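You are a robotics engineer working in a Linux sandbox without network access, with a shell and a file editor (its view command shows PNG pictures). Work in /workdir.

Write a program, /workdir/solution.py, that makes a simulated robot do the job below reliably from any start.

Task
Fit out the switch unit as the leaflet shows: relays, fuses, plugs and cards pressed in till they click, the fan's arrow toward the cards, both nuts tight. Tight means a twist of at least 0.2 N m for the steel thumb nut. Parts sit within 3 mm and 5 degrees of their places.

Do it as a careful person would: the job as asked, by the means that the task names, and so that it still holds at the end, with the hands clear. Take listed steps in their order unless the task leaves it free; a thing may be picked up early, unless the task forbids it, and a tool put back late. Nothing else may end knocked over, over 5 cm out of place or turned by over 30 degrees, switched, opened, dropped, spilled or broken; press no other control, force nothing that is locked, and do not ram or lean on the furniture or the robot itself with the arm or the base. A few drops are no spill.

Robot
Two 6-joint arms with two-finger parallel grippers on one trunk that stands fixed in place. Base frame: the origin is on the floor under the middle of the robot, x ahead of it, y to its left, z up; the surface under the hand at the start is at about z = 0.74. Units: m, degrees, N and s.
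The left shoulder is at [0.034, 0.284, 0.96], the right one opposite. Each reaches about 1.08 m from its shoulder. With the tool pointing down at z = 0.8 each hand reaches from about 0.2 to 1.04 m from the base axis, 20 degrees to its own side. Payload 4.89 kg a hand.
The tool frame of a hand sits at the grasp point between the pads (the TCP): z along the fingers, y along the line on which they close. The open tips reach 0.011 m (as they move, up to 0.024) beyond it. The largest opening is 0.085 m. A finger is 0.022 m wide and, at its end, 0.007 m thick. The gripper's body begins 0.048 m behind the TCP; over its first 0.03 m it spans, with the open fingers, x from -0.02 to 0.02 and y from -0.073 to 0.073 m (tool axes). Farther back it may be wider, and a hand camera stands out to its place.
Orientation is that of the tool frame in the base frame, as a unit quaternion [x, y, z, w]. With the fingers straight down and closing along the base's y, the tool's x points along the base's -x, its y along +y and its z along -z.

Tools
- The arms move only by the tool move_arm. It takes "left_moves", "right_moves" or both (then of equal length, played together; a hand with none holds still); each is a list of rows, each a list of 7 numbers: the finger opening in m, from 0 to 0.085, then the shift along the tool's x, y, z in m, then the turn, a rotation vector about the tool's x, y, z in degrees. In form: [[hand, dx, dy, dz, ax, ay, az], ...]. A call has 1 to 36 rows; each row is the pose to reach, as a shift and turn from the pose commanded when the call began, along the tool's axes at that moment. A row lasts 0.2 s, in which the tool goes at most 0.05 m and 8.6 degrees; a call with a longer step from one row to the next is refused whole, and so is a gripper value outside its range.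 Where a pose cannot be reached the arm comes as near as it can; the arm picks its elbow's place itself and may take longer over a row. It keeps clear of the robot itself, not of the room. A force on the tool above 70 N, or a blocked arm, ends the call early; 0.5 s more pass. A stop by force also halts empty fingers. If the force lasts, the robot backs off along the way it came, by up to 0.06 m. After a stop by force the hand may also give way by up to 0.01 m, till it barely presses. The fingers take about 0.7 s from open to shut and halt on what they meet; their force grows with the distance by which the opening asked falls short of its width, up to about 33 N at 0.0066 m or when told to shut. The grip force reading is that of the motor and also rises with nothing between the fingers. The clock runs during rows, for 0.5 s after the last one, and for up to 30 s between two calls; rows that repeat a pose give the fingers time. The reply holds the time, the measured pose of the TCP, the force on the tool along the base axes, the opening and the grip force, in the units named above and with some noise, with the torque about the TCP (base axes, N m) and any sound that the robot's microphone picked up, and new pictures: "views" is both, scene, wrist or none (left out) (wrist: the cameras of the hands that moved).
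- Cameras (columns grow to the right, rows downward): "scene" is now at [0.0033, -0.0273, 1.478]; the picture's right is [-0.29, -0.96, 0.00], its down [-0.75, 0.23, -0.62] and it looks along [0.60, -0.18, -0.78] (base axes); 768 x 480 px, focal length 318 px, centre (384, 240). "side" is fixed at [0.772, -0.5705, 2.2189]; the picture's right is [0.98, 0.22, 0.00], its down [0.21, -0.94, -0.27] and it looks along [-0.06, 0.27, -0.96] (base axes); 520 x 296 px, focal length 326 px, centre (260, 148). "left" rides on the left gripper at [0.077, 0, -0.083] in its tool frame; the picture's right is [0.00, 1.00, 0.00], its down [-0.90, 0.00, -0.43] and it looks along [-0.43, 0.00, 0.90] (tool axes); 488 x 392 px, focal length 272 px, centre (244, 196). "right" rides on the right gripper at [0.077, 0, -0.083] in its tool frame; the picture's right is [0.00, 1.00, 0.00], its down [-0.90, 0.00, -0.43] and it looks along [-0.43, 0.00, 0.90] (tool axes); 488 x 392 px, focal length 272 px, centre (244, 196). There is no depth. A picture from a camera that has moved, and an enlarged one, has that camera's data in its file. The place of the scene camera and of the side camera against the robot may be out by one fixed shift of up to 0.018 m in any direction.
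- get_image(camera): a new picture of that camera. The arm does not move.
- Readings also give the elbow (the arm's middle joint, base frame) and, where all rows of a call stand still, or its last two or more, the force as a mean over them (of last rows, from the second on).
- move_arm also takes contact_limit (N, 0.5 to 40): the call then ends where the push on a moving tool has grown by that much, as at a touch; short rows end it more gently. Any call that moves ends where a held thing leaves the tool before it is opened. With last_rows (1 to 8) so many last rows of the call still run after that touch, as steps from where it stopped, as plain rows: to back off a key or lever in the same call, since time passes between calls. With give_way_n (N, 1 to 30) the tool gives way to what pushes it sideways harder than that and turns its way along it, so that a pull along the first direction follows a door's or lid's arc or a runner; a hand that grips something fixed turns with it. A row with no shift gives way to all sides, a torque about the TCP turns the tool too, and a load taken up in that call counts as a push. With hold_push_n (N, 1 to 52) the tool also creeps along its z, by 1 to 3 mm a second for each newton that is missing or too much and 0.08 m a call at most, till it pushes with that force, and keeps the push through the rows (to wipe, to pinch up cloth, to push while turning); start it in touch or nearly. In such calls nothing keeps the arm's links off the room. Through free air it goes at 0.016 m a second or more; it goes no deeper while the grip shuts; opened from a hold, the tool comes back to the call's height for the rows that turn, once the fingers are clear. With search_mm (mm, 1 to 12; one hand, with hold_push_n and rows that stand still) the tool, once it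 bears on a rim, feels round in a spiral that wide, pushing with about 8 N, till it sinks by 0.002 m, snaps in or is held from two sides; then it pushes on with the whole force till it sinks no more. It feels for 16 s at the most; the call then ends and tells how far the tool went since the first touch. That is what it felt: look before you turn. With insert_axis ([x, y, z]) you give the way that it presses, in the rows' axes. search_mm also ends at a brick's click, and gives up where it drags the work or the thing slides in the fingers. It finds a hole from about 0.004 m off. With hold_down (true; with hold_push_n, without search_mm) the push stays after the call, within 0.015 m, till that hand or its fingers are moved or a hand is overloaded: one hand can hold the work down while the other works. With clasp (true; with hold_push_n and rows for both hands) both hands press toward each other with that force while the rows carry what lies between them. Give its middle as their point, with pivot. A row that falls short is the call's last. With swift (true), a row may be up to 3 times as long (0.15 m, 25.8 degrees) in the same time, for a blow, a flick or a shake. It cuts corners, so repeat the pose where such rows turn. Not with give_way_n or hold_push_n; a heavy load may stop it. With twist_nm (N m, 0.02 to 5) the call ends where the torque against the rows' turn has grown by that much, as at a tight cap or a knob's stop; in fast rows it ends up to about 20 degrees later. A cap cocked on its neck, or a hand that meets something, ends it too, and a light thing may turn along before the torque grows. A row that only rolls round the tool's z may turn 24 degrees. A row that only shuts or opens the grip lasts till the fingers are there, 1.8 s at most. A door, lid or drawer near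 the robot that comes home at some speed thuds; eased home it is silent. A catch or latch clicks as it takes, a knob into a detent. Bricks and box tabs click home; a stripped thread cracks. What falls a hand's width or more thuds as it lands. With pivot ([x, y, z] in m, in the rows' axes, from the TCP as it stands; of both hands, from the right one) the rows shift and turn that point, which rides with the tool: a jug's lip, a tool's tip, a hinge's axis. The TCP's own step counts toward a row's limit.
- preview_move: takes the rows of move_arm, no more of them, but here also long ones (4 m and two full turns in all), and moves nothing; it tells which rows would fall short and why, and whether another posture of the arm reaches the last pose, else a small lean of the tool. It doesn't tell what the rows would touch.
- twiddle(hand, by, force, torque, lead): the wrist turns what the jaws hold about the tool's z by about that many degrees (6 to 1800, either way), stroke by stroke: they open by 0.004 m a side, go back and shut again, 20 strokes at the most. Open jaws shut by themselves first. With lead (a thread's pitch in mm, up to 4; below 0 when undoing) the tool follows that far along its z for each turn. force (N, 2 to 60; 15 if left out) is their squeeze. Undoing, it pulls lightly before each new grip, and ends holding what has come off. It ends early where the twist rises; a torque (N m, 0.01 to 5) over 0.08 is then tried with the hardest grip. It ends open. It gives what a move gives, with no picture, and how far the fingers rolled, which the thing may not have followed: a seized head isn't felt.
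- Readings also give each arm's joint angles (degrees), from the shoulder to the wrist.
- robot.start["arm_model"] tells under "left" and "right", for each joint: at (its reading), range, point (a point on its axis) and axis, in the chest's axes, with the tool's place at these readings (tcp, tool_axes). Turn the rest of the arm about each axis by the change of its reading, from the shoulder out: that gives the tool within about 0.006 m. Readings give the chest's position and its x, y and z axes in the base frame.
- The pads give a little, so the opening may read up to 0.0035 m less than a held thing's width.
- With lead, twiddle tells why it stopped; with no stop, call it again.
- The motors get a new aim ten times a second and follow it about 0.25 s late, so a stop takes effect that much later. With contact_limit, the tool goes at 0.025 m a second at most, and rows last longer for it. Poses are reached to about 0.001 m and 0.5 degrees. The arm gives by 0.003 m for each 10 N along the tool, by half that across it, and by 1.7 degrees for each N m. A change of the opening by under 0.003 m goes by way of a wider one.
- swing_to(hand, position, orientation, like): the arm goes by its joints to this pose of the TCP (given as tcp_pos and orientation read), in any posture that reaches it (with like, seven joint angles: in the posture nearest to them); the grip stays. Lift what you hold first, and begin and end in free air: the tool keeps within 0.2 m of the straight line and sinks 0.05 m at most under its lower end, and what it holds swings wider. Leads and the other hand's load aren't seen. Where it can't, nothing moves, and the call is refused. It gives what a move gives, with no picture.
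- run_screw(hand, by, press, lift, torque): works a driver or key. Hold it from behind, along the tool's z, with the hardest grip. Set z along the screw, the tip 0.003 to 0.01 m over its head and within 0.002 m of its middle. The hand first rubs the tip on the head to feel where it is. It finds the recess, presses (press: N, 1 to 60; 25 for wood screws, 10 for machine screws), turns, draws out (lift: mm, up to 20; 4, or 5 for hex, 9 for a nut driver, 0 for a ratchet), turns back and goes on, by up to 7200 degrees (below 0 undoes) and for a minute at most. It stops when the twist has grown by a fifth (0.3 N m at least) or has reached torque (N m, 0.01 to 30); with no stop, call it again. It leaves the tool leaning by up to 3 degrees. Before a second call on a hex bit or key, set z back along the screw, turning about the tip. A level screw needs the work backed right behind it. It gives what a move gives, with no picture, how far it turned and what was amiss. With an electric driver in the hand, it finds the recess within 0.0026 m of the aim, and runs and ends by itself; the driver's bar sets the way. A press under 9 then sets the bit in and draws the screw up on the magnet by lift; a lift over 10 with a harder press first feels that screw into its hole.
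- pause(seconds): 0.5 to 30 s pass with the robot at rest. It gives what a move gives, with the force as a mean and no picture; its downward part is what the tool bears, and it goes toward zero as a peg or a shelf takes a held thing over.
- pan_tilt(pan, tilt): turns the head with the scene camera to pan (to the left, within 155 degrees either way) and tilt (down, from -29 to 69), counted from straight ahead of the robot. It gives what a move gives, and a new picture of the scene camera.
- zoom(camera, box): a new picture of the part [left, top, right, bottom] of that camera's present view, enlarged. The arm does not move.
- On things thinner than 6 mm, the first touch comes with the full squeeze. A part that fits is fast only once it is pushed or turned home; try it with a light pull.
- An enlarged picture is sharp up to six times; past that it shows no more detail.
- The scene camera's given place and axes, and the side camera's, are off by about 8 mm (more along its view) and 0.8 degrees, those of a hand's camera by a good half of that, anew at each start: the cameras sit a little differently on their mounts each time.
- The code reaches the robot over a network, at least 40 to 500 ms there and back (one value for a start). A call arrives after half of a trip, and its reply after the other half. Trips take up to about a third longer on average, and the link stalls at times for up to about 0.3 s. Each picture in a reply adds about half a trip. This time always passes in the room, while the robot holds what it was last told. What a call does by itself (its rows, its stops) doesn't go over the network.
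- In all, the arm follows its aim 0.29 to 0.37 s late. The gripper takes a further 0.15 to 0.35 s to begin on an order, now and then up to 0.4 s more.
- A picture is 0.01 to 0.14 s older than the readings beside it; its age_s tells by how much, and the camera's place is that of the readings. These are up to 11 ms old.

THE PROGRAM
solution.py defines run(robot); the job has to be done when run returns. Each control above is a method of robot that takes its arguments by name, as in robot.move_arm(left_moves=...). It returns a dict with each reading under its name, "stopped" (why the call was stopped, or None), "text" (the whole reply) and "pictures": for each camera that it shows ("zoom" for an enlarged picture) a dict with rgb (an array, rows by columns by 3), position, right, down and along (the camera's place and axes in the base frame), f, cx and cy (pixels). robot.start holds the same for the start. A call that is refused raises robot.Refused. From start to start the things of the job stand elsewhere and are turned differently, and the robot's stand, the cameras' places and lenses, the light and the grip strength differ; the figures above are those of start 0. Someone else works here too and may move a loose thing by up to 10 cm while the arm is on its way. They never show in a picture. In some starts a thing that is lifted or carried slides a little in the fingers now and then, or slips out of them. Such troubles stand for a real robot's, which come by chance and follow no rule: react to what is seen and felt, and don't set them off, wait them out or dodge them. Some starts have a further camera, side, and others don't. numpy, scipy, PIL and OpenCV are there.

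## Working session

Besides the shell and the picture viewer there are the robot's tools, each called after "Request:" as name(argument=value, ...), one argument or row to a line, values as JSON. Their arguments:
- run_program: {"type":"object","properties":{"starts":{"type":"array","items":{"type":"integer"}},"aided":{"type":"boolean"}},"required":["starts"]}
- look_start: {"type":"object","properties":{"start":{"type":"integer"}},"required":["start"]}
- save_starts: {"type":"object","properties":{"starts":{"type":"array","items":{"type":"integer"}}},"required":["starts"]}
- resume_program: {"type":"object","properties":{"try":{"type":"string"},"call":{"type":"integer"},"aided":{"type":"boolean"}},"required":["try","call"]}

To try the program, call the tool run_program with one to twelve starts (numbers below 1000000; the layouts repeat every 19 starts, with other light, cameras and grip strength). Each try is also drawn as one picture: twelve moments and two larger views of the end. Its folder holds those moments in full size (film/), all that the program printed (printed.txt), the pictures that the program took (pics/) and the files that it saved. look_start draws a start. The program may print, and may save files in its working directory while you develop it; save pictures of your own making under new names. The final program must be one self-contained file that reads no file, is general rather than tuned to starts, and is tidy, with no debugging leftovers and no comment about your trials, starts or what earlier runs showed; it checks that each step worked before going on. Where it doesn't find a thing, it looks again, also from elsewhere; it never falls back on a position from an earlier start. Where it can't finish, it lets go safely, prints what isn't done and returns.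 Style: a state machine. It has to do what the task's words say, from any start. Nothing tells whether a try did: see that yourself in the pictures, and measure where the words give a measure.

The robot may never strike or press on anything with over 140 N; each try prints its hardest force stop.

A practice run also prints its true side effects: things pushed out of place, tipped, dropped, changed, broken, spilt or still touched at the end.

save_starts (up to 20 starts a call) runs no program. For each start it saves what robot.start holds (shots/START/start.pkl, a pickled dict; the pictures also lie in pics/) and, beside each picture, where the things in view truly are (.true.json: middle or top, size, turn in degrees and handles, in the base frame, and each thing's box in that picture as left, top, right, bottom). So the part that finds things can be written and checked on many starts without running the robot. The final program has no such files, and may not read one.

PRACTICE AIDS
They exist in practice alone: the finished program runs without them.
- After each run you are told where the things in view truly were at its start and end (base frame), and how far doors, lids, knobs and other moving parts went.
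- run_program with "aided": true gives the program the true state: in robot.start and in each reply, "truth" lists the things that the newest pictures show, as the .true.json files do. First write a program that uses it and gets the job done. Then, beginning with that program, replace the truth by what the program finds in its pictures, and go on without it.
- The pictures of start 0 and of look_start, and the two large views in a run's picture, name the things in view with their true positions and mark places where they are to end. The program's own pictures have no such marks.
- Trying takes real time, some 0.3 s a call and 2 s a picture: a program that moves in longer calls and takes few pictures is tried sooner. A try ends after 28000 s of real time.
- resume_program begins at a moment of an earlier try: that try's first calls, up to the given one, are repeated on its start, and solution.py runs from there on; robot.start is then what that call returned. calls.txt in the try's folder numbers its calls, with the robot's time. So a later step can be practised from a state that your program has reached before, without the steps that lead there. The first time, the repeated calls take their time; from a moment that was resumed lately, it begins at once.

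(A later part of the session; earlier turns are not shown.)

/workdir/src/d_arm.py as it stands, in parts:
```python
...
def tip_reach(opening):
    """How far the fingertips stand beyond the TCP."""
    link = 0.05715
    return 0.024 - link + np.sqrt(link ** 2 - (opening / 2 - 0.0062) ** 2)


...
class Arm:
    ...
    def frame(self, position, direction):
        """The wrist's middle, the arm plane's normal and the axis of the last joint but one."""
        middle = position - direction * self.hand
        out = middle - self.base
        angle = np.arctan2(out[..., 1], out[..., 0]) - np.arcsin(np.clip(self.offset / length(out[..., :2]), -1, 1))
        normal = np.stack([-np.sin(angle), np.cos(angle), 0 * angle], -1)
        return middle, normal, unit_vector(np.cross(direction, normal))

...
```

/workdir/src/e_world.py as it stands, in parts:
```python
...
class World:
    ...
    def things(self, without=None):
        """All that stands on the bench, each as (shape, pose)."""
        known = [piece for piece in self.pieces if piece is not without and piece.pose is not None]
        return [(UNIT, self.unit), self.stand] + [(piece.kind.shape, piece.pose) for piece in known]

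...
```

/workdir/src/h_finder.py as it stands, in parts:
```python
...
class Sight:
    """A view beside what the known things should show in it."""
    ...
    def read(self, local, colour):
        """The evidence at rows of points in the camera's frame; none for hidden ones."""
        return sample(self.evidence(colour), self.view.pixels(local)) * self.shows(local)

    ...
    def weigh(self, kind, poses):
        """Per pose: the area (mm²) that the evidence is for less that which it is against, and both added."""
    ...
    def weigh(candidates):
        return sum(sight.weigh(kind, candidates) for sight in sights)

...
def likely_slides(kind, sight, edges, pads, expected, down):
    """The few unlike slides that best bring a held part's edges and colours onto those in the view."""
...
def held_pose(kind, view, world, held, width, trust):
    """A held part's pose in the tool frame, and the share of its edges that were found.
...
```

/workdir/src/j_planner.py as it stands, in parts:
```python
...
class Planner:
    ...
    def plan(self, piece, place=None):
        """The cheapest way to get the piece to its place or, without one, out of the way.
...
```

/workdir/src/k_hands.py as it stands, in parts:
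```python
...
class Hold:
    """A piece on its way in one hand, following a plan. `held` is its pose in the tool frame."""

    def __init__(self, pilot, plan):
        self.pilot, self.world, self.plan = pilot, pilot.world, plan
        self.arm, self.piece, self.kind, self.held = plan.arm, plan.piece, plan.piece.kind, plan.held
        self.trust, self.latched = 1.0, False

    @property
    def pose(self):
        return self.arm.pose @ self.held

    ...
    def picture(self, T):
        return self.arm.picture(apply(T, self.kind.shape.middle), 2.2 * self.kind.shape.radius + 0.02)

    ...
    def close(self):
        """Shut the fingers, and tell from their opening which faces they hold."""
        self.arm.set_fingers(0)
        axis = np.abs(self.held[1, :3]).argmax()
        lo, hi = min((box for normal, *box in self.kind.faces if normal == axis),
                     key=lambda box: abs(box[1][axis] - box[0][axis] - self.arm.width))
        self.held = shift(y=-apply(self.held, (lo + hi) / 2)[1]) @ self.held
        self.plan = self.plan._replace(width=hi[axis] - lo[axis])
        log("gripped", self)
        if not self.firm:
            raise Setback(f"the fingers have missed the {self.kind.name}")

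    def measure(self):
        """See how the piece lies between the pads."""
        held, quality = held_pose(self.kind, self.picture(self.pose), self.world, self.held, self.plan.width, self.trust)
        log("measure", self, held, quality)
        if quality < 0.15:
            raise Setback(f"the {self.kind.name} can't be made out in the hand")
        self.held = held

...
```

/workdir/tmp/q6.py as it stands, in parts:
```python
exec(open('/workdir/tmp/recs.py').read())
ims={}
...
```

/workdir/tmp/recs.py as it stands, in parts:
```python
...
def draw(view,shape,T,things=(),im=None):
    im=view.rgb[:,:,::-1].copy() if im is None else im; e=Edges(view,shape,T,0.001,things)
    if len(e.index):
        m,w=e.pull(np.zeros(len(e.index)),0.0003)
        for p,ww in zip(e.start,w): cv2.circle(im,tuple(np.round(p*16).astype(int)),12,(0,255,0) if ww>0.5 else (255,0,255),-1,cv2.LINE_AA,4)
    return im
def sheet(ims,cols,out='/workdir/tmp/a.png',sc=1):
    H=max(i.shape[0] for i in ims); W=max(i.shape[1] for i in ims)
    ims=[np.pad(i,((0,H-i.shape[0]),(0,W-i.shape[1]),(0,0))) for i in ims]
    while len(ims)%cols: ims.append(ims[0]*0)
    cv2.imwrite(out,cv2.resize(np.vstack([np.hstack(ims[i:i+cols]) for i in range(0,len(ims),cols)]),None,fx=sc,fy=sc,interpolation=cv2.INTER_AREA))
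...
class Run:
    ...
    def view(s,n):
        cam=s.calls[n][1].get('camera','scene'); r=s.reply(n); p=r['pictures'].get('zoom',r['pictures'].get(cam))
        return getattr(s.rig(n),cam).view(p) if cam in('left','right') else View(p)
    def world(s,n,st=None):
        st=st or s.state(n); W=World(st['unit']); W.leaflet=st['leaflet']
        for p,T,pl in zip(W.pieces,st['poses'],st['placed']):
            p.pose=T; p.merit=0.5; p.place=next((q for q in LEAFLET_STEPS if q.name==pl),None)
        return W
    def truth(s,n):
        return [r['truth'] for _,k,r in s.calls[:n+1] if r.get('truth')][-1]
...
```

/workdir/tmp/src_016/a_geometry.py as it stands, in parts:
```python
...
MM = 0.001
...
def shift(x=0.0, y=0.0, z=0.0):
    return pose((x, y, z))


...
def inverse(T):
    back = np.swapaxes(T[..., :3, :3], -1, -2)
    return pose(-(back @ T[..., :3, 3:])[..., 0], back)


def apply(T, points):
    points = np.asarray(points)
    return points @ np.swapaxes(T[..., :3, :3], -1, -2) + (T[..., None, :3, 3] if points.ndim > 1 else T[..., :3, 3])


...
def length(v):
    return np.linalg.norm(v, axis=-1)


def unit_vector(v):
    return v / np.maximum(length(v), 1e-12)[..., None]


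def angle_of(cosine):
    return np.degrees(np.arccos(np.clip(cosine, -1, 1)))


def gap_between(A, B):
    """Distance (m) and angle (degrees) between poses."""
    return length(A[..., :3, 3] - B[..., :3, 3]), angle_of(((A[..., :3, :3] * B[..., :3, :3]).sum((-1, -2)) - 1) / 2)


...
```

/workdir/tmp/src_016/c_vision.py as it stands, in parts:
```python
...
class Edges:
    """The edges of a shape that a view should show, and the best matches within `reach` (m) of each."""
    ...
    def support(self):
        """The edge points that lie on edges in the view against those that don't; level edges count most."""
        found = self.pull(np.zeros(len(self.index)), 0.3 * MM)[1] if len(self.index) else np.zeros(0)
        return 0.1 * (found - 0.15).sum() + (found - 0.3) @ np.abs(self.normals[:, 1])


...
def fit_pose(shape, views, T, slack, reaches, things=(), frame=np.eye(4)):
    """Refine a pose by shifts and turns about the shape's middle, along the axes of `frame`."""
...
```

```bash
cd /workdir && export OMP_NUM_THREADS=1 OPENBLAS_NUM_THREADS=1; sed -n '/^def likely_slides/,/^def held_pose/p' src/h_finder.py; cat > tmp/h7.py <<'E'
exec(open('/workdir/tmp/recs.py').read())
ims=[]
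for a in sys.argv[1:]:
    run,ns=a.split(':'); R=Run(run)
    for n in map(int,ns.split(',')):
        st=[e[2] for e in R.logs if e[1]=='measure' and e[2]['n']==n][0]
        v=R.view(n); W=R.world(0,st); k=W.pieces[st['piece']].kind
        D={}
        def log(tag,*a):
            if tag=='held': D['same']=a[0]
        h,q=held_pose(k,v,W,st['held'],st['width'],1.0)
        for T,t in ((v.tool@st['held'],'prior'),(D['same'][0],f"same {D['same'][1]:.2f}"),(v.tool@h,f'best {q:.2f}')):
            im=draw(v,k.shape,T,W.things(),np.clip(v.rgb[:,:,::-1]*1.6,0,255).astype(np.uint8).copy()); cv2.putText(im,f'{n} {t}',(4,16),0,0.6,(0,0,255),2); ims.append(im)
sheet(ims,3)
E
python3 tmp/h7.py 018_start58:251,448
```

```text
def likely_slides(kind, sight, edges, pads, expected, down):
    """The few unlike slides that best bring a held part's edges and colours onto those in the view."""
    view, rest = sight.view, inverse(pads) @ expected
    slides = pose(np.outer(np.arange(0, 34, 1.5), down * MM))[:, None] @ [np.eye(4), *slides_near(89, (3, 8, 3))]
    points, tangents = (rows[edges.index].astype(np.float32) for rows in kind.shape.edges)
    weights = 0.3 + np.abs(edges.normals[:, 1])
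    area = sight.weigh(kind, expected[None])[1, 0] + 30
    for blur, count, spread in ((1.2, 16, 1.5), (0.6, 6, 0.6), (0.4, 4, 0)):
        slides = slides.reshape(-1, 4, 4)
        relative = (inverse(view.pose) @ pads @ slides @ rest).astype(np.float32)
        along = view.alignment(view.edge_field(blur * MM * view.f / 0.13), apply(relative, points),
                               tangents @ relative[:, :3, :3].swapaxes(1, 2))
        scores = (along @ weights / weights.sum() + 0.25 * sight.weigh(kind, pads @ slides @ rest)[0] / area
                  - 0.002 * gap_between(slides, np.eye(4))[1])
        chosen = []
        for i in np.argsort(-scores)[:400]:
            distance, angle = gap_between(slides[chosen], slides[i])
            if len(chosen) < count and not np.any((distance < 2 * MM) & (angle < 4)):
                chosen.append(i)
        slides = slides[chosen, None] @ [np.eye(4), *slides_near(40, np.multiply((1, 2, 1), spread))]
    return slides[:, 0]


def held_pose(kind, view, world, held, width, trust):
```

View /workdir/tmp/a.png

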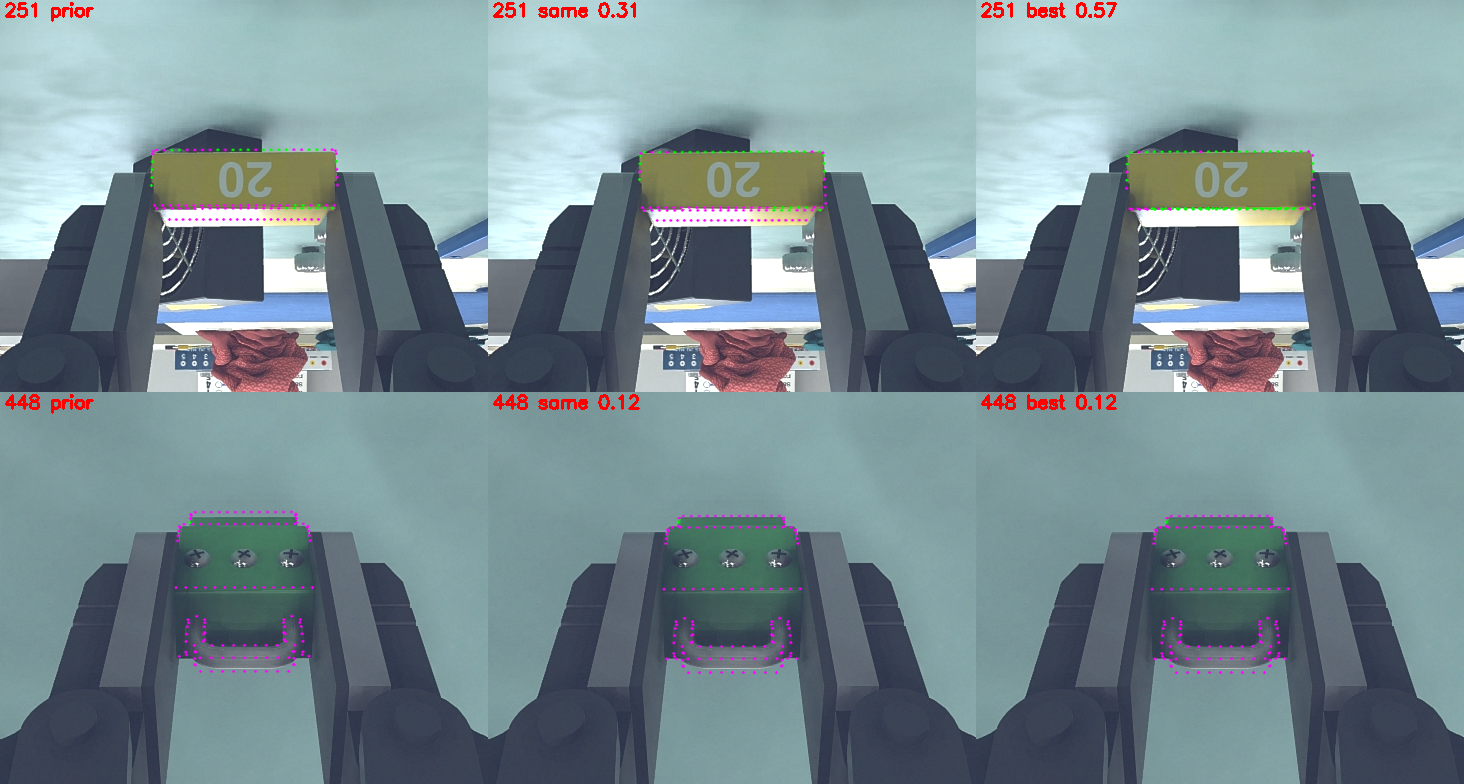

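```bash
cd /workdir && export OMP_NUM_THREADS=1 OPENBLAS_NUM_THREADS=1; grep -H " measure " runs/01[2-8]_*/log.txt | grep -E " q0\.(0|1|2[0-2])[0-9]? \[" | sed 's/runs.//; s/.log.txt//' | cut -c1-150; echo; grep -H "SLID" runs/01[5-8]_*/log.txt | sed 's/runs.//; s/.log.txt//' | cut -c1-160
```

```text
014_start12:[96]   measure same q0.20 [0.3 0.0 0.1][ 0.0 1.2 -0.1]  prior E[-0.7 0.4 -0.2] tilt 0/2 yaw -90/-90
014_start12:[266]   measure same q0.20 [ 0.1 -0.2 -0.0][ 0.1 0.4 -0.0] SLID q0.29 [ 8.0 -0.7 13.1][-0.3 -9.0 -0.0] prior E?
014_start8:[161]   measure same q0.22 [ 0.0 -0.2 0.0][ 0.3 -1.0 -0.1]  prior E?
016_start32:[413]   measure q0.15 [ 0.8 -0.5 0.1][-0.0 -0.3 -0.0] now E[-2.0 0.5 0.2] tilt 90/92 yaw 101/-76
016_start35:[360]   measure q0.19 [ 0.2 -0.1 0.1][-0.0 -0.5 0.0] now E[-0.1 0.3 -0.4] tilt 0/2 yaw 90/-90
016_start36:[336]   measure q0.21 [-0.9 -0.1 -0.2][ 0.0 -1.1 -0.0] now E[-1.2 -0.0 0.2] tilt 1/0 yaw -58/123
016_start36:[372]   measure q0.18 [-0.4 0.2 0.1][-0.2 -0.7 0.2] now E[-0.4 -0.3 -0.8] tilt 1/3 yaw 121/121
016_start49:[419]   measure q0.21 [ 0.3 -0.1 0.1][-0.0 -1.4 0.0] now E[-0.8 -0.4 -1.6] tilt 2/1 yaw 90/-90
016_start5:[522]   measure q0.19 [-0.8 -0.1 -0.1][-0.0 0.4 0.0] now E[-1.0 0.8 -0.7] tilt 88/88 yaw 74/44
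018_start58:[448]   measure q0.12 [-0.5 -0.0 -0.1][ 0.0 -1.1 -0.0] now E[-0.1 0.0 0.8] tilt 1/0 yaw 153/153
018_start58:[465]   measure q0.15 [-0.4 -0.0 -0.0][ 0.0 -1.7 -0.0] now E[-0.2 -0.1 0.0] tilt 2/0 yaw -90/90
018_start58:[482]   measure q0.18 [-0.5 0.0 -0.1][-0.0 -1.6 -0.0] now E[-0.2 0.1 0.3] tilt 2/0 yaw 150/151
018_start58:[484]   measure q0.15 [0.1 0.0 0.0][ 0.0 -0.7 -0.0] now E[ 0.2 0.2 -0.2] tilt 1/2 yaw 90/90
018_start58:[503]   measure q0.17 [ 0.6 -0.1 0.2][-0.0 0.6 0.0] now E[ 0.2 -0.2 0.5] tilt 1/1 yaw -90/-89
018_start58:[529]   measure q0.20 [-0.0 -0.0 -0.0][0.0 0.5 0.0] now E[ 0.1 -0.4 0.5] tilt 0/2 yaw -90/-90
018_start70:[427]   measure q0.18 [0.5 0.1 0.2][-0.0 -0.0 0.0] now E[-1.3 0.2 -1.9] tilt 90/91 yaw -15/-12
018_start71:[382]   measure q0.21 [-0.7 -0.0 -0.1][ 0.0 -2.8 -0.0] now E[-1.3 0.2 -0.3] tilt 3/2 yaw 90/90

015_start0:[69]   measure SLID (same q0.43) q0.55 [0.8 0.5 4.6][-0.5 1.8 0.0] now E[-0.4 0.2 1.3] tilt 2/1 yaw -90/-90
015_start0:[149]   measure SLID (same q0.52) q0.75 [1.5 0.3 8.0][-0.4 2.8 0.1] now E?
015_start0:[151]   measure SLID (same q0.58) q0.72 [ 0.3 -0.2 5.2][ 0.3 1.0 -0.0] now E?
015_start1:[70]   measure SLID (same q0.34) q0.60 [2.6 0.2 6.8][-0.1 1.2 -0.0] now E[-0.3 0.5 1.9] tilt 1/1 yaw -90/-90
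015_start12:[105]   measure SLID (same q0.36) q0.55 [-0.0 -0.5 6.6][ 0.4 1.2 -0.2] now E[ 0.0 -0.5 1.6] tilt 1/1 yaw -90/-90
016_start14:[68]   measure SLID (same q0.11) q0.53 [-1.6 0.1 9.0][-0.2 6.4 0.1] now E[-0.3 -0.5 0.2] tilt 6/6 yaw -90/-89
016_start14:[241]   measure SLID (same q0.37) q0.69 [2.2 0.3 1.5][ 0.1 10.0 0.0] now E[3.1 0.2 1.1] tilt 78/89 yaw -30/143
016_start14:[253]   measure SLID (same q0.50) q0.60 [-2.6 0.1 5.4][ 0.0 0.2 -0.1] now E[ 0.3 0.3 10.3] tilt 0/20 yaw -90/90
016_start15:[75]   measure SLID (same q0.54) q0.55 [0.0 0.0 2.6][-0.0 0.6 0.0] now E[-0.0 -0.2 -0.2] tilt 0/0 yaw -90/-90
016_start15:[227]   measure SLID (same q0.58) q0.75 [ 0.9 -0.0 2.3][-0.1 7.7 0.1] now E[ 1.9 -0.0 1.7] tilt 80/88 yaw -33/140
016_start15:[314]   measure SLID (same q0.37) q0.52 [1.4 0.2 2.6][-0.0 2.1 0.0] now E[-0.1 -0.1 -0.2] tilt 2/2 yaw -90/90
016_start15:[590]   measure SLID (same q0.27) q0.42 [ 0.3 -0.1 3.8][ 0.0 -0.4 0.1] now E[ 0.4 -0.3 -0.7] tilt 1/1 yaw -90/-90
016_start32:[181]   measure SLID (same q0.68) q0.66 [0.6 0.4 0.0][-0.1 1.7 0.1] now E[-0.0 0.7 0.5] tilt 89/88 yaw 153/-58
016_start32:[561]   measure SLID (same q0.67) q0.66 [ 0.2 0.1 -0.4][ 0.1 -0.1 -0.0] now E[-0.2 0.7 0.1] tilt 0/0 yaw -90/-90
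016_start32:[605]   measure SLID (same q0.66) q0.68 [-0.0 -0.2 1.6][-0.0 1.3 0.1] now E[0.4 0.1 2.2] tilt 1/0 yaw 104/104
016_start35:[207]   measure SLID (same q0.63) q0.60 [-1.0 0.5 2.4][-0.0 5.5 0.0] now E[-0.9 0.3 2.3] tilt 93/89 yaw 86/105
016_start36:[220]   measure SLID (same q0.30) q0.58 [ 5.6 -0.2 -0.9][ 0.1 -1.2 -0.4] now E[ 0.2 -0.4 -0.5] tilt 89/89 yaw -180/-106
016_start37:[792]   measure SLID (same q0.27) q0.40 [-8.2 -0.1 37.4][-0.2 -5.0 0.1] now E?
016_start39:[208]   measure SLID (same q0.40) q0.48 [-3.8 -0.2 -2.1][ 0.0 3.1 -0.1] now E[ 1.4 -0.3 -2.8] tilt 91/89 yaw -9/170
016_start39:[337]   measure SLID (same q0.37) q0.64 [ 1.6 -0.1 0.3][-0.0 7.1 0.0] now E[2.6 0.3 0.1] tilt 81/88 yaw -90/91
016_start49:[533]   measure SLID (same q0.45) q0.64 [-0.3 0.1 2.9][ 0.1 -0.3 0.1] now E?
016_start5:[74]   measure SLID (same q0.39) q0.57 [ 0.0 -0.0 2.8][-0.1 -0.3 0.0] now E[-0.4 -0.2 0.2] tilt 0/1 yaw -90/-90
016_start5:[120]   measure SLID (same q0.41) q0.54 [-0.7 -0.0 3.6][ 0.1 0.7 -0.0] now E[-0.8 0.1 0.8] tilt 1/1 yaw -156/-156
016_start5:[853]   measure SLID (same q0.46) q0.47 [-0.7 0.0 5.2][-0.0 0.1 -0.0] now 
016_start50:[97]   measure SLID (same q0.43) q0.56 [-0.0 -0.1 4.2][-0.1 -0.7 0.1] now E[-0.4 -0.7 0.8] tilt 1/0 yaw -90/-90
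016_start50:[596]   measure SLID (same q0.34) q0.66 [-0.2 0.3 4.6][-0.1 0.0 0.2] now E[-0.1 0.5 1.5] tilt 0/1 yaw -90/-90
016_start50:[622]   measure SLID (same q0.34) q0.68 [-0.7 -0.1 7.2][ 0.0 -0.0 0.2] now E?
016_start50:[675]   measure SLID (same q0.57) q0.67 [-0.3 -0.1 7.2][-0.2 -0.9 0.2] now E[-0.4 0.1 1.2] tilt 1/1 yaw -90/-90
016_start57:[462]   measure SLID (same q0.31) q0.64 [-0.5 0.0 6.6][ 0.0 -0.2 0.0] now E[0.2 0.8 0.7] tilt 0/0 yaw -90/-90
017_start39:[203]   measure SLID (same q0.51) q0.64 [1.7 0.2 5.4][-0.0 -0.6 0.0] now E[-0.2 0.4 -0.5] tilt 1/0 yaw -90/-90
018_start58:[194]   measure SLID (same q0.27) q0.44 [-3.4 -0.6 -0.6][ 0.0 2.8 -0.1] now E[ 1.0 0.0 -0.7] tilt 90/89 yaw -7/-145
018_start58:[210]   measure SLID (same q0.67) q0.63 [0.1 0.1 0.5][-0.1 2.7 0.1] now E[-0.3 -0.0 0.4] tilt 90/89 yaw -39/-171
018_start58:[251]   measure SLID (same q0.31) q0.58 [-0.3 0.0 3.0][ 0.1 6.5 -0.1] now E[0.9 0.5 3.4] tilt 81/89 yaw -90/107
018_start58:[301]   measure SLID (same q0.58) q0.44 [-6.8 -0.0 14.1][ 0.0 6.5 -0.0] now E?
018_start58:[319]   measure SLID (same q0.48) q0.50 [-19.5  0.0 21.4][-0.1 -0.9 0.1] now E?
018_start58:[698]   measure SLID (same q0.29) q0.43 [-0.0 -0.0 3.4][ 0.2 0.2 -0.1] now E[-0.5 0.0 0.8] tilt 0/0 yaw -90/-90
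018_start62:[275]   measure SLID (same q0.54) q0.55 [ 0.3 0.1 -0.5][ 0.0 1.9 -0.1] now E[-0.2 -0.1 0.2] tilt 2/1 yaw -90/90
018_start62:[300]   measure SLID (same q0.25) q0.45 [-1.3 -0.4 -5.1][ 0.0 4.6 -0.1] now E[ 5.3 -0.0 -5.9] tilt 92/89 yaw -86/74
018_start62:[346]   measure SLID (same q0.17) q0.29 [-1.3 -0.1 6.7][ 0.0 1.1 -0.0] now E[-1.3 -0.0 1.5] tilt 1/1 yaw -90/90
018_start62:[398]   measure SLID (same q0.34) q0.36 [-0.2 -0.0 3.6][ 0.0 0.7 -0.0] now E[-0.8 -0.2 0.1] tilt 1/3 yaw -90/-90
018_start62:[509]   measure SLID (same q0.35) q0.62 [-0.5 0.1 4.9][-0.1 -0.2 0.1] now E?
018_start65:[231]   measure SLID (same q0.66) q0.61 [0.5 0.1 0.2][ 0.0 2.1 -0.0] now E[ 0.2 -0.4 0.3] tilt 90/89 yaw 84/28
018_start67:[146]   measure SLID (same q0.41) q0.56 [-0.5 0.0 3.4][ 0.1 1.0 -0.0] now E[-1.1 0.4 1.8] tilt 1/1 yaw -90/-90
018_start67:[257]   measure SLID (same q0.69) q0.62 [-0.0 0.2 0.6][-0.2 2.5 0.2] now E[-0.5 0.3 0.9] tilt 90/89 yaw -51/13
018_start68:[233]   measure SLID (same q0.51) q0.72 [ 2.1 0.0 -0.0][ 0.0 6.5 -0.0] now E[ 2.6 0.4 -0.3] tilt 81/88 yaw -33/142
018_start68:[248]   measure SLID (same q0.64) q0.56 [-2.6 -0.0 -1.3][ 0.0 -12.1 -0.0] now E[-1.6 0.5 2.5] tilt 12/9 yaw -90/90
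018_start68:[417]   measure SLID (same q0.26) q0.36 [-0.6 0.0 5.0][-0.0 0.6 0.0] now E[-0.1 0.4 0.8] tilt 1/3 yaw 90/90
018_start68:[500]   measure SLID (same q0.29) q0.60 [-0.1 -0.1 5.3][ 0.1 -0.1 0.1] now E?
018_start70:[248]   measure SLID (same q0.62) q0.58 [-1.1 0.5 2.6][-0.1 4.8 0.1] now E[-1.2 0.5 2.5] tilt 93/89 yaw 58/-110
018_start70:[548]   measure SLID (same q0.29) q0.65 [-0.3 0.1 7.2][-0.1 0.2 0.1] now E?
018_start71:[268]   measure SLID (same q0.55) q0.69 [1.9 0.1 1.1][0.0 8.3 0.0] now E[ 3.2 -0.6 0.9] tilt 79/88 yaw 29/-156
018_start71:[469]   measure SLID (same q0.26) q0.56 [0.0 0.1 5.5][-0.1 0.4 0.2] now E[-1.0 0.2 1.6] tilt 0/0 yaw -90/-90
018_start75:[262]   measure SLID (same q0.35) q0.37 [-0.3 0.1 2.2][-0.0 5.7 0.1] now E[-0.3 -0.1 1.0] tilt 88/89 yaw -20/163
018_start75:[279]   measure SLID (same q0.40) q0.59 [-3.6 -0.4 -0.2][-0.0 1.3 0.1] now E[ 0.0 -0.2 -0.2] tilt 87/86 yaw -173/-18
```

```bash
cd /workdir && export OMP_NUM_THREADS=1 OPENBLAS_NUM_THREADS=1; python3 - <<'E'
import re
p='src/h_finder.py'; s=open(p).read()
a=s.index('def held_pose')
s=s[:a]+'''def held_pose(kind, view, world, beliefs, width, trust):
    """A held part's pose in the tool frame, and the share of its edges that were found.

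    It can only have slid or turned in the plane of the pads, and most likely slides down. `trust`
    (0 to 1) is how firmly it is taken to be where one of the beliefs has it, the newest of which comes first.
    """
    shape, things, sight = kind.shape, world.things(), Sight(view, world)
    pads, expected = view.tool @ shift(z=tip_reach(width) - 0.008), view.tool @ beliefs[0]
    down = unit_vector(-pads[2, :3] * (1, 0, 1))
    edges = Edges(view, shape, expected, MM, things)
    if len(edges.index) < 5:
        return beliefs[0], 0.0
    kept = [fit_pose(shape, [view], view.tool @ held, (0.7, 0.3, 0.4, 0.3, 1.2, 0.3), (2.5 * MM, 1.2 * MM), things, view.tool)
            for held in beliefs]
    slid = [fit_pose(shape, [view], pads @ slide @ inverse(pads) @ expected, (1, 0.3, 1, 0.3, 2, 0.3), (1.5 * MM, MM),
                     things, view.tool) for slide in likely_slides(kind, sight, edges, pads, expected, down)]
    area = sight.weigh(kind, expected[None])[1, 0] + 30

    def fitness(T):
        return (Edges(view, shape, T, MM, things).support() / (0.1 + np.abs(edges.normals[:, 1])).sum()
                + 0.1 * sight.weigh(kind, T[None])[0, 0] / area)

    def doubt(T):
        slide = inverse(pads) @ T @ inverse(expected) @ pads
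        return trust * (0.04 + 30 * length(np.cross(slide[:3, 3], down)) + 0.012 * gap_between(slide, np.eye(4))[1])

    scores = [fitness(T) for T, _ in kept] + [fitness(T) - doubt(T) for T, _ in slid]
    T, quality = (kept + slid)[np.argmax(scores)]
    log("held", kept[0], T, quality, scores)
    return inverse(view.tool) @ T, quality
'''
open(p,'w').write(s)
E
cat > tmp/h8.py <<'E'
exec(open('/workdir/tmp/recs.py').read())
# second measure after a SLID one, with both beliefs
for a in sys.argv[1:]:
    run,ns=a.split(':'); R=Run(run); M=[e[2] for e in R.logs if e[1]=='measure']
    for n in map(int,ns.split(',')):
        i=[m['n'] for m in M].index(n); first,st=M[i],M[i+1]
        if st['piece']!=first['piece'] or st['n']>n+5: print(run,n,'no second'); continue
        v=R.view(st['n']); W=R.world(0,st); k=W.pieces[st['piece']].kind
        D={}
        def log(tag,*a):
            if tag=='held': D['s']=a[3]
        h,q=held_pose(k,v,W,[st['held'],first['held']],st['width'],1.0)
        T=v.tool@h; c=apply(T,k.shape.middle); t=min(R.truth(st['n']),key=lambda t:length(c-t['centre']))
        print(run,n,k.name,'scores',np.round(D['s'],2),'q%.2f'%q,'E',np.round((c-t['centre'])*1000,1),'tilt %.0f/%d'%(angle_of(T[2,2]),t['tilt']))
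E
python3 tmp/h8.py 016_start14:241,68 016_start15:227 016_start35:207 016_start39:208,337 018_start58:251,194 018_start62:300,346 018_start68:233 018_start70:248 018_start71:268 018_start75:262,279 016_start36:220 016_start5:74 016_start50:97 017_start39:203
```

```text
016_start14 241 yellow fuse scores [0.46 0.58 0.4  0.36 0.31 0.42] q0.59 E [-0.4  0.2  0.3] tilt 13/11
016_start14 68 no second
016_start15 227 red fuse scores [0.49 0.49 0.33 0.24 0.2  0.19] q0.60 E [-0.1  0.1  1. ] tilt 11/9
016_start35 207 no second
016_start39 208 no second
016_start39 337 yellow fuse scores [0.54 0.57 0.41 0.38 0.44 0.41] q0.69 E [-0.6 -0.4 -0.3] tilt 9/8
018_start58 251 yellow fuse scores [0.57 0.49 0.52 0.49 0.47 0.31] q0.69 E [ 0.1  2.6 -2.3] tilt 0/8
018_start58 194 no second
018_start62 300 no second
018_start62 346 no second
018_start68 233 red fuse scores [0.52 0.59 0.42 0.42 0.43 0.39] q0.67 E [-0.3 -0.3 -0.6] tilt 9/7
018_start70 248 red fuse scores [0.26 0.35 0.21 0.14 0.14 0.05] q0.54 E [-0.   0.2 -0.4] tilt 5/4
018_start71 268 yellow fuse scores [0.5  0.56 0.41 0.37 0.34 0.28] q0.67 E [ 0.6 -0.6  2.4] tilt 9/8
018_start75 262 no second
018_start75 279 no second
016_start36 220 no second
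016_start5 74 no second
016_start50 97 no secondTraceback (most recent call last):
  File "/workdir/tmp/h8.py", line 6, in <module>
    i=[m['n'] for m in M].index(n); first,st=M[i],M[i+1]
                                                  ~^^^^^
IndexError: list index out of range
```

```bash
cd /workdir && export OMP_NUM_THREADS=1 OPENBLAS_NUM_THREADS=1; python3 - <<'E'
p='src/h_finder.py'; s=open(p).read()
a=s.index('def held_pose')
s=s[:a]+'''def held_pose(kind, view, world, grasped, latest, width, trust):
    """A held part's pose in the tool frame, and the share of its edges that were found.

    It can only have slid or turned in the plane of the pads, and most likely slides down. `trust`
    (0 to 1) is how firmly it is taken to be where it was grasped, or else where it was seen latest.
    """
    shape, things, sight = kind.shape, world.things(), Sight(view, world)
    pads, beliefs = view.tool @ shift(z=tip_reach(width) - 0.008), view.tool @ np.array([grasped, latest])
    down = unit_vector(-pads[2, :3] * (1, 0, 1))
    edges = Edges(view, shape, beliefs[1], MM, things)
    if len(edges.index) < 5:
        return latest, 0.0
    fits = [fit_pose(shape, [view], T, (0.7, 0.3, 0.4, 0.3, 1.2, 0.3), (2.5 * MM, 1.2 * MM), things, view.tool) for T in beliefs]
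    fits += [fit_pose(shape, [view], pads @ slide @ inverse(pads) @ beliefs[1], (1, 0.3, 1, 0.3, 2, 0.3), (1.5 * MM, MM),
                      things, view.tool) for slide in likely_slides(kind, sight, edges, pads, beliefs[1], down)]
    area = sight.weigh(kind, beliefs[1:])[1, 0] + 30

    def score(result):
        T = result[0]
        slides = inverse(pads) @ T @ inverse(beliefs) @ pads
        doubt = 0.04 + 30 * length(np.cross(slides[:, :3, 3], down)).min() + 0.012 * gap_between(T, beliefs[0])[1]
        return (Edges(view, shape, T, MM, things).support() / (0.1 + np.abs(edges.normals[:, 1])).sum()
                + 0.1 * sight.weigh(kind, T[None])[0, 0] / area - trust * doubt * (result is not fits[0]))

    T, quality = max(fits, key=score)
    log("held", fits[0], T, quality, fits, score)
    return inverse(view.tool) @ T, quality
'''
open(p,'w').write(s)
E
cat > tmp/h8.py <<'E'
exec(open('/workdir/tmp/recs.py').read())
# replay chains of measures with the two-belief rule; print where result is off truth or differs from the run
for run in sys.argv[1:]:
    R=Run(run); M=[e[2] for e in R.logs if e[1]=='measure']
    for i,st in enumerate(M):
        first=M[i-1]
        if i==0 or st['piece']!=first['piece'] or st['n']>first['n']+5: continue
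        W=R.world(0,st); k=W.pieces[st['piece']].kind
        d,a=gap_between(first['held']@pose(k.shape.middle),st['held']@pose(k.shape.middle))
        if d<1.5*MM and a<2.5: continue
        v=R.view(st['n'])
        h,q=held_pose(k,v,W,first['held'],st['held'],st['width'],1.0)
        T=v.tool@h; c=apply(T,k.shape.middle); t=min(R.truth(st['n']),key=lambda t:length(c-t['centre']))
        print(run,st['n'],k.name,'first moved %.1f %.1f'%(d*1000,a),'q%.2f'%q,'E',np.round((c-t['centre'])*1000,1),'tilt %.0f/%d'%(angle_of(T[2,2]),t['tilt']),flush=True)
E
python3 tmp/h8.py $(cd runs; ls -d 016_* 018_*)
```

```text
016_start14 243 yellow fuse first moved 2.7 10.0 q0.59 E [-0.4  0.2  0.3] tilt 13/11
016_start14 407 medium plug first moved 0.4 2.6 q0.18 E [-0.6 -1.3 -0.8] tilt 3/2
016_start15 229 red fuse first moved 2.5 7.7 q0.60 E [-0.1  0.1  1. ] tilt 11/9
016_start32 607 bar first moved 1.6 1.3 q0.70 E [-0.1  0.7 -0.5] tilt 1/1
016_start35 268 yellow fuse first moved 0.5 3.0 q0.57 E [0.6 0.1 0.6] tilt 0/2
016_start36 398 medium plug first moved 0.3 3.0 q0.35 E [ 0.4  0.4 -0.8] tilt 2/1
016_start37 331 red fuse first moved 1.0 2.7 q0.64 E [ 0.5 -0.6  0.8] tilt 0/2
016_start39 339 yellow fuse first moved 1.6 7.1 q0.69 E [-0.6 -0.4 -0.3] tilt 9/8
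016_start49 310 yellow fuse first moved 0.5 3.5 q0.59 E [-0.5 -0.1  2.1] tilt 4/2
016_start49 445 medium plug first moved 0.7 2.5 q0.41 E [ 0.2 -0.6 -0.4] tilt 3/3
016_start5 122 orange relay first moved 3.7 0.7 q0.53 E [-0.7  0.4 -0.7] tilt 1/2
016_start50 532 medium plug first moved 1.5 0.9 q0.35 E [-0.3  1.4  1.3] tilt 1/2
016_start57 184 orange fuse first moved 0.9 2.7 q0.66 E [ 0.4 -0.2 -0.3] tilt 0/2
016_start57 224 red fuse first moved 0.8 2.7 q0.62 E [-0.7  0.   0.3] tilt 0/2
016_start57 267 yellow fuse first moved 0.7 2.8 q0.67 E [ 0.5 -0.1  0.9] tilt 0/2
018_start58 212 red fuse first moved 0.5 2.7 q0.46 E [-0.5 -0.3 -0.6] tilt 2/2
018_start58 253 yellow fuse first moved 3.0 6.5 q0.65 E [ 0.1 -0.  -0.3] tilt 9/8
018_start62 221 red fuse first moved 1.1 5.2 q0.61 E [-0.1  0.4 -0.1] tilt 9/7
018_start65 382 medium plug first moved 0.2 2.6 q0.25 E [ 0.3 -0.1  0.2] tilt 2/3
018_start67 259 yellow fuse first moved 0.6 2.5 q0.53 E [-0.1 -0.3 -0.3] tilt 2/2
018_start67 353 short plug first moved 1.6 0.2 q0.29 E [-0.6  0.4  0.4] tilt 0/2
018_start68 235 red fuse first moved 2.1 6.5 q0.67 E [-0.3 -0.3 -0.6] tilt 9/7
018_start70 250 red fuse first moved 2.8 4.8 q0.54 E [-0.   0.2 -0.4] tilt 5/4
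018_start70 465 medium plug first moved 0.3 2.5 q0.27 E [-0.8 -0.6 -0.7] tilt 2/1
018_start71 270 yellow fuse first moved 2.1 8.3 q0.67 E [ 0.6 -0.6  2.4] tilt 9/8
```

```bash
cd /workdir && export OMP_NUM_THREADS=1 OPENBLAS_NUM_THREADS=1; python3 - <<'E'
p='src/k_hands.py'; s=open(p).read()
s=s.replace('''    """A piece on its way in one hand, following a plan. `held` is its pose in the tool frame."""''','''    """A piece on its way in one hand, following a plan. `held` is its pose in the tool frame, `grasped` the first such."""''')
s=s.replace("self.trust, self.latched = 1.0, False","self.grasped, self.trust, self.latched = None, 1.0, False")
s=s.replace("self.held = shift(y=-apply(self.held, (lo + hi) / 2)[1]) @ self.held\n","self.grasped = self.held = shift(y=-apply(self.held, (lo + hi) / 2)[1]) @ self.held\n")
s=s.replace('''        held, quality = held_pose(self.kind, self.picture(self.pose), self.world, self.held, self.plan.width, self.trust)
''','''        view = self.picture(self.pose)
        held, quality = held_pose(self.kind, view, self.world, self.grasped, self.held, self.plan.width, self.trust)
''')
s=s.replace("if quality < 0.15:","if quality < 0.08:")
open(p,'w').write(s)
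E
python3 - <<'E'
exec(open('tmp/recs.py').read())
R=Run('018_start58')
for n in (448,484):
    v=R.view(n); h=cv2.cvtColor(v.smooth,cv2.COLOR_RGB2HSV)
    print(n,[np.round(h[y-3:y+3,x-3:x+3].mean((0,1)),2) for x,y in ((220,150),(220,185),(244,215),(100,60),(400,60))])
E
awk -F'[][]' '$2>=640 && $2<=665' runs/018_start62/log.txt | grep -v "found\|shown" | cut -c1-170; echo; awk -F'[][]' '$2>=686 && $2<=935' runs/018_start68/log.txt | grep -v "shown\|twiddled" | cut -c1-150 | head -70
```

```text
448 [array([146.98,   0.41,   0.29], dtype=float32), array([149.39,   0.39,   0.28], dtype=float32), array([160.49,   0.3 ,   0.24], dtype=float32), array([169.69,   0.18,   0.39], dtype=float32), array([167.66,   0.18,   0.4 ], dtype=float32)]
484 [array([147.34,   0.44,   0.23], dtype=float32), array([146.86,   0.43,   0.24], dtype=float32), array([160.77,   0.29,   0.2 ], dtype=float32), array([1.5702e+02, 5.0000e-02, 4.7000e-01], dtype=float32), array([152.75,   0.38,   0.3 ], dtype=float32)]
[644]   twiddled [-161.0  71.5 112.7] 900.0 t=1274.0
[648]   twiddled [-161.2  71.3 111.6] 900.0 t=1342.0
[652]   ! twiddle the twist at the wrist rose to the torque asked for
[652]   twiddled [-160.7  71.6 114.4] 103.0 t=1361.7
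[656]   standing n2 [-1.6 0.2 0.4] a3.2 q0.69 
[658]   standing n3 [-1.5 0.2 0.2] a2.9 q0.69 
[658] TIGHTEN left nut nut t=1368.6 cpu=99 mem=437
[663]   ! twiddle the twist at the wrist rose to the torque asked for
[663]   twiddled [-161.0  71.6 114.8] 0.0 t=1389.5

[686]   ! twiddle the twist at the wrist rose to the torque asked for
[690]   standing n2 [-1.0 0.3 0.3] a0.8 q0.57 
[690] SEARCH right nut nut t=1342.0 cpu=104 mem=444
[703] SEARCH right nut nut t=1365.7 cpu=109 mem=444
[739] SEARCH right nut nut t=1418.8 cpu=126 mem=444
[793] SEARCH right nut nut t=1493.5 cpu=133 mem=444
[885] SEARCH right nut nut t=1637.0 cpu=173 mem=444
[885] SETBACK the nut is nowhere to be seen
[885] RECOVER right nut nut t=1637.0 cpu=173 mem=444
[886] SEARCH right nut nut t=1648.4 cpu=173 mem=444
[896] INSPECT right nut nut t=1658.5 cpu=175 mem=444
[900]   seen nut p0.56 q0.65 off 0 at [212.0 -77.4 10.6] 
[900]   plan nut 0.6 right lean 0 w 26+16 skew 140 
[902]   hover q0.66 p0.60 d[-0.7 -0.3 -0.0]
[906]   gripped w 26.8 F[0.5, 0.2, -0.5] held-plan [ 1.0 0.0 -0.6]
[908]   measure q0.64 [0.3 0.2 0.2][ 0.0 -0.6 0.0] now 
[910]   measure q0.57 [-0.2 0.0 0.2][-0.0 -0.2 -0.0] now 
[914]   lined up [-0.3 0.8 12.2][-0.1 0.2 91.5] F[-0.2, 0.7, 0.8] w 26.8 t=1688.7
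[915]   lowered [-0.0 0.4 6.9][-0.1 0.2 91.5] F[0.9, -0.6, 0.0] w 26.3 t=1690.4
[917]   spun [-0.1 -1.6 6.4][ 0.1  0.2 -68.2] F[-8.4, -0.7, 1.7] w 26.3 t=1695.0
[918]   spun [-0.5 0.1 5.8][ -0.1  0.0 131.7] F[-3.0, 2.0, 1.9] w 26.3 t=1697.8
[920]   pulled [-0.0 0.1 0.0][0.0 0.0 0.0] F[-0.5, -0.5, -0.7] w 26.3 t=1700.7
[922] TIGHTEN right nut nut t=1703.7 cpu=178 mem=444
[931]   ! twiddle the twist at the wrist rose to the torque asked for
[935]   standing n2 [-1.6 0.0 -0.1] a4.9 q0.63 
```

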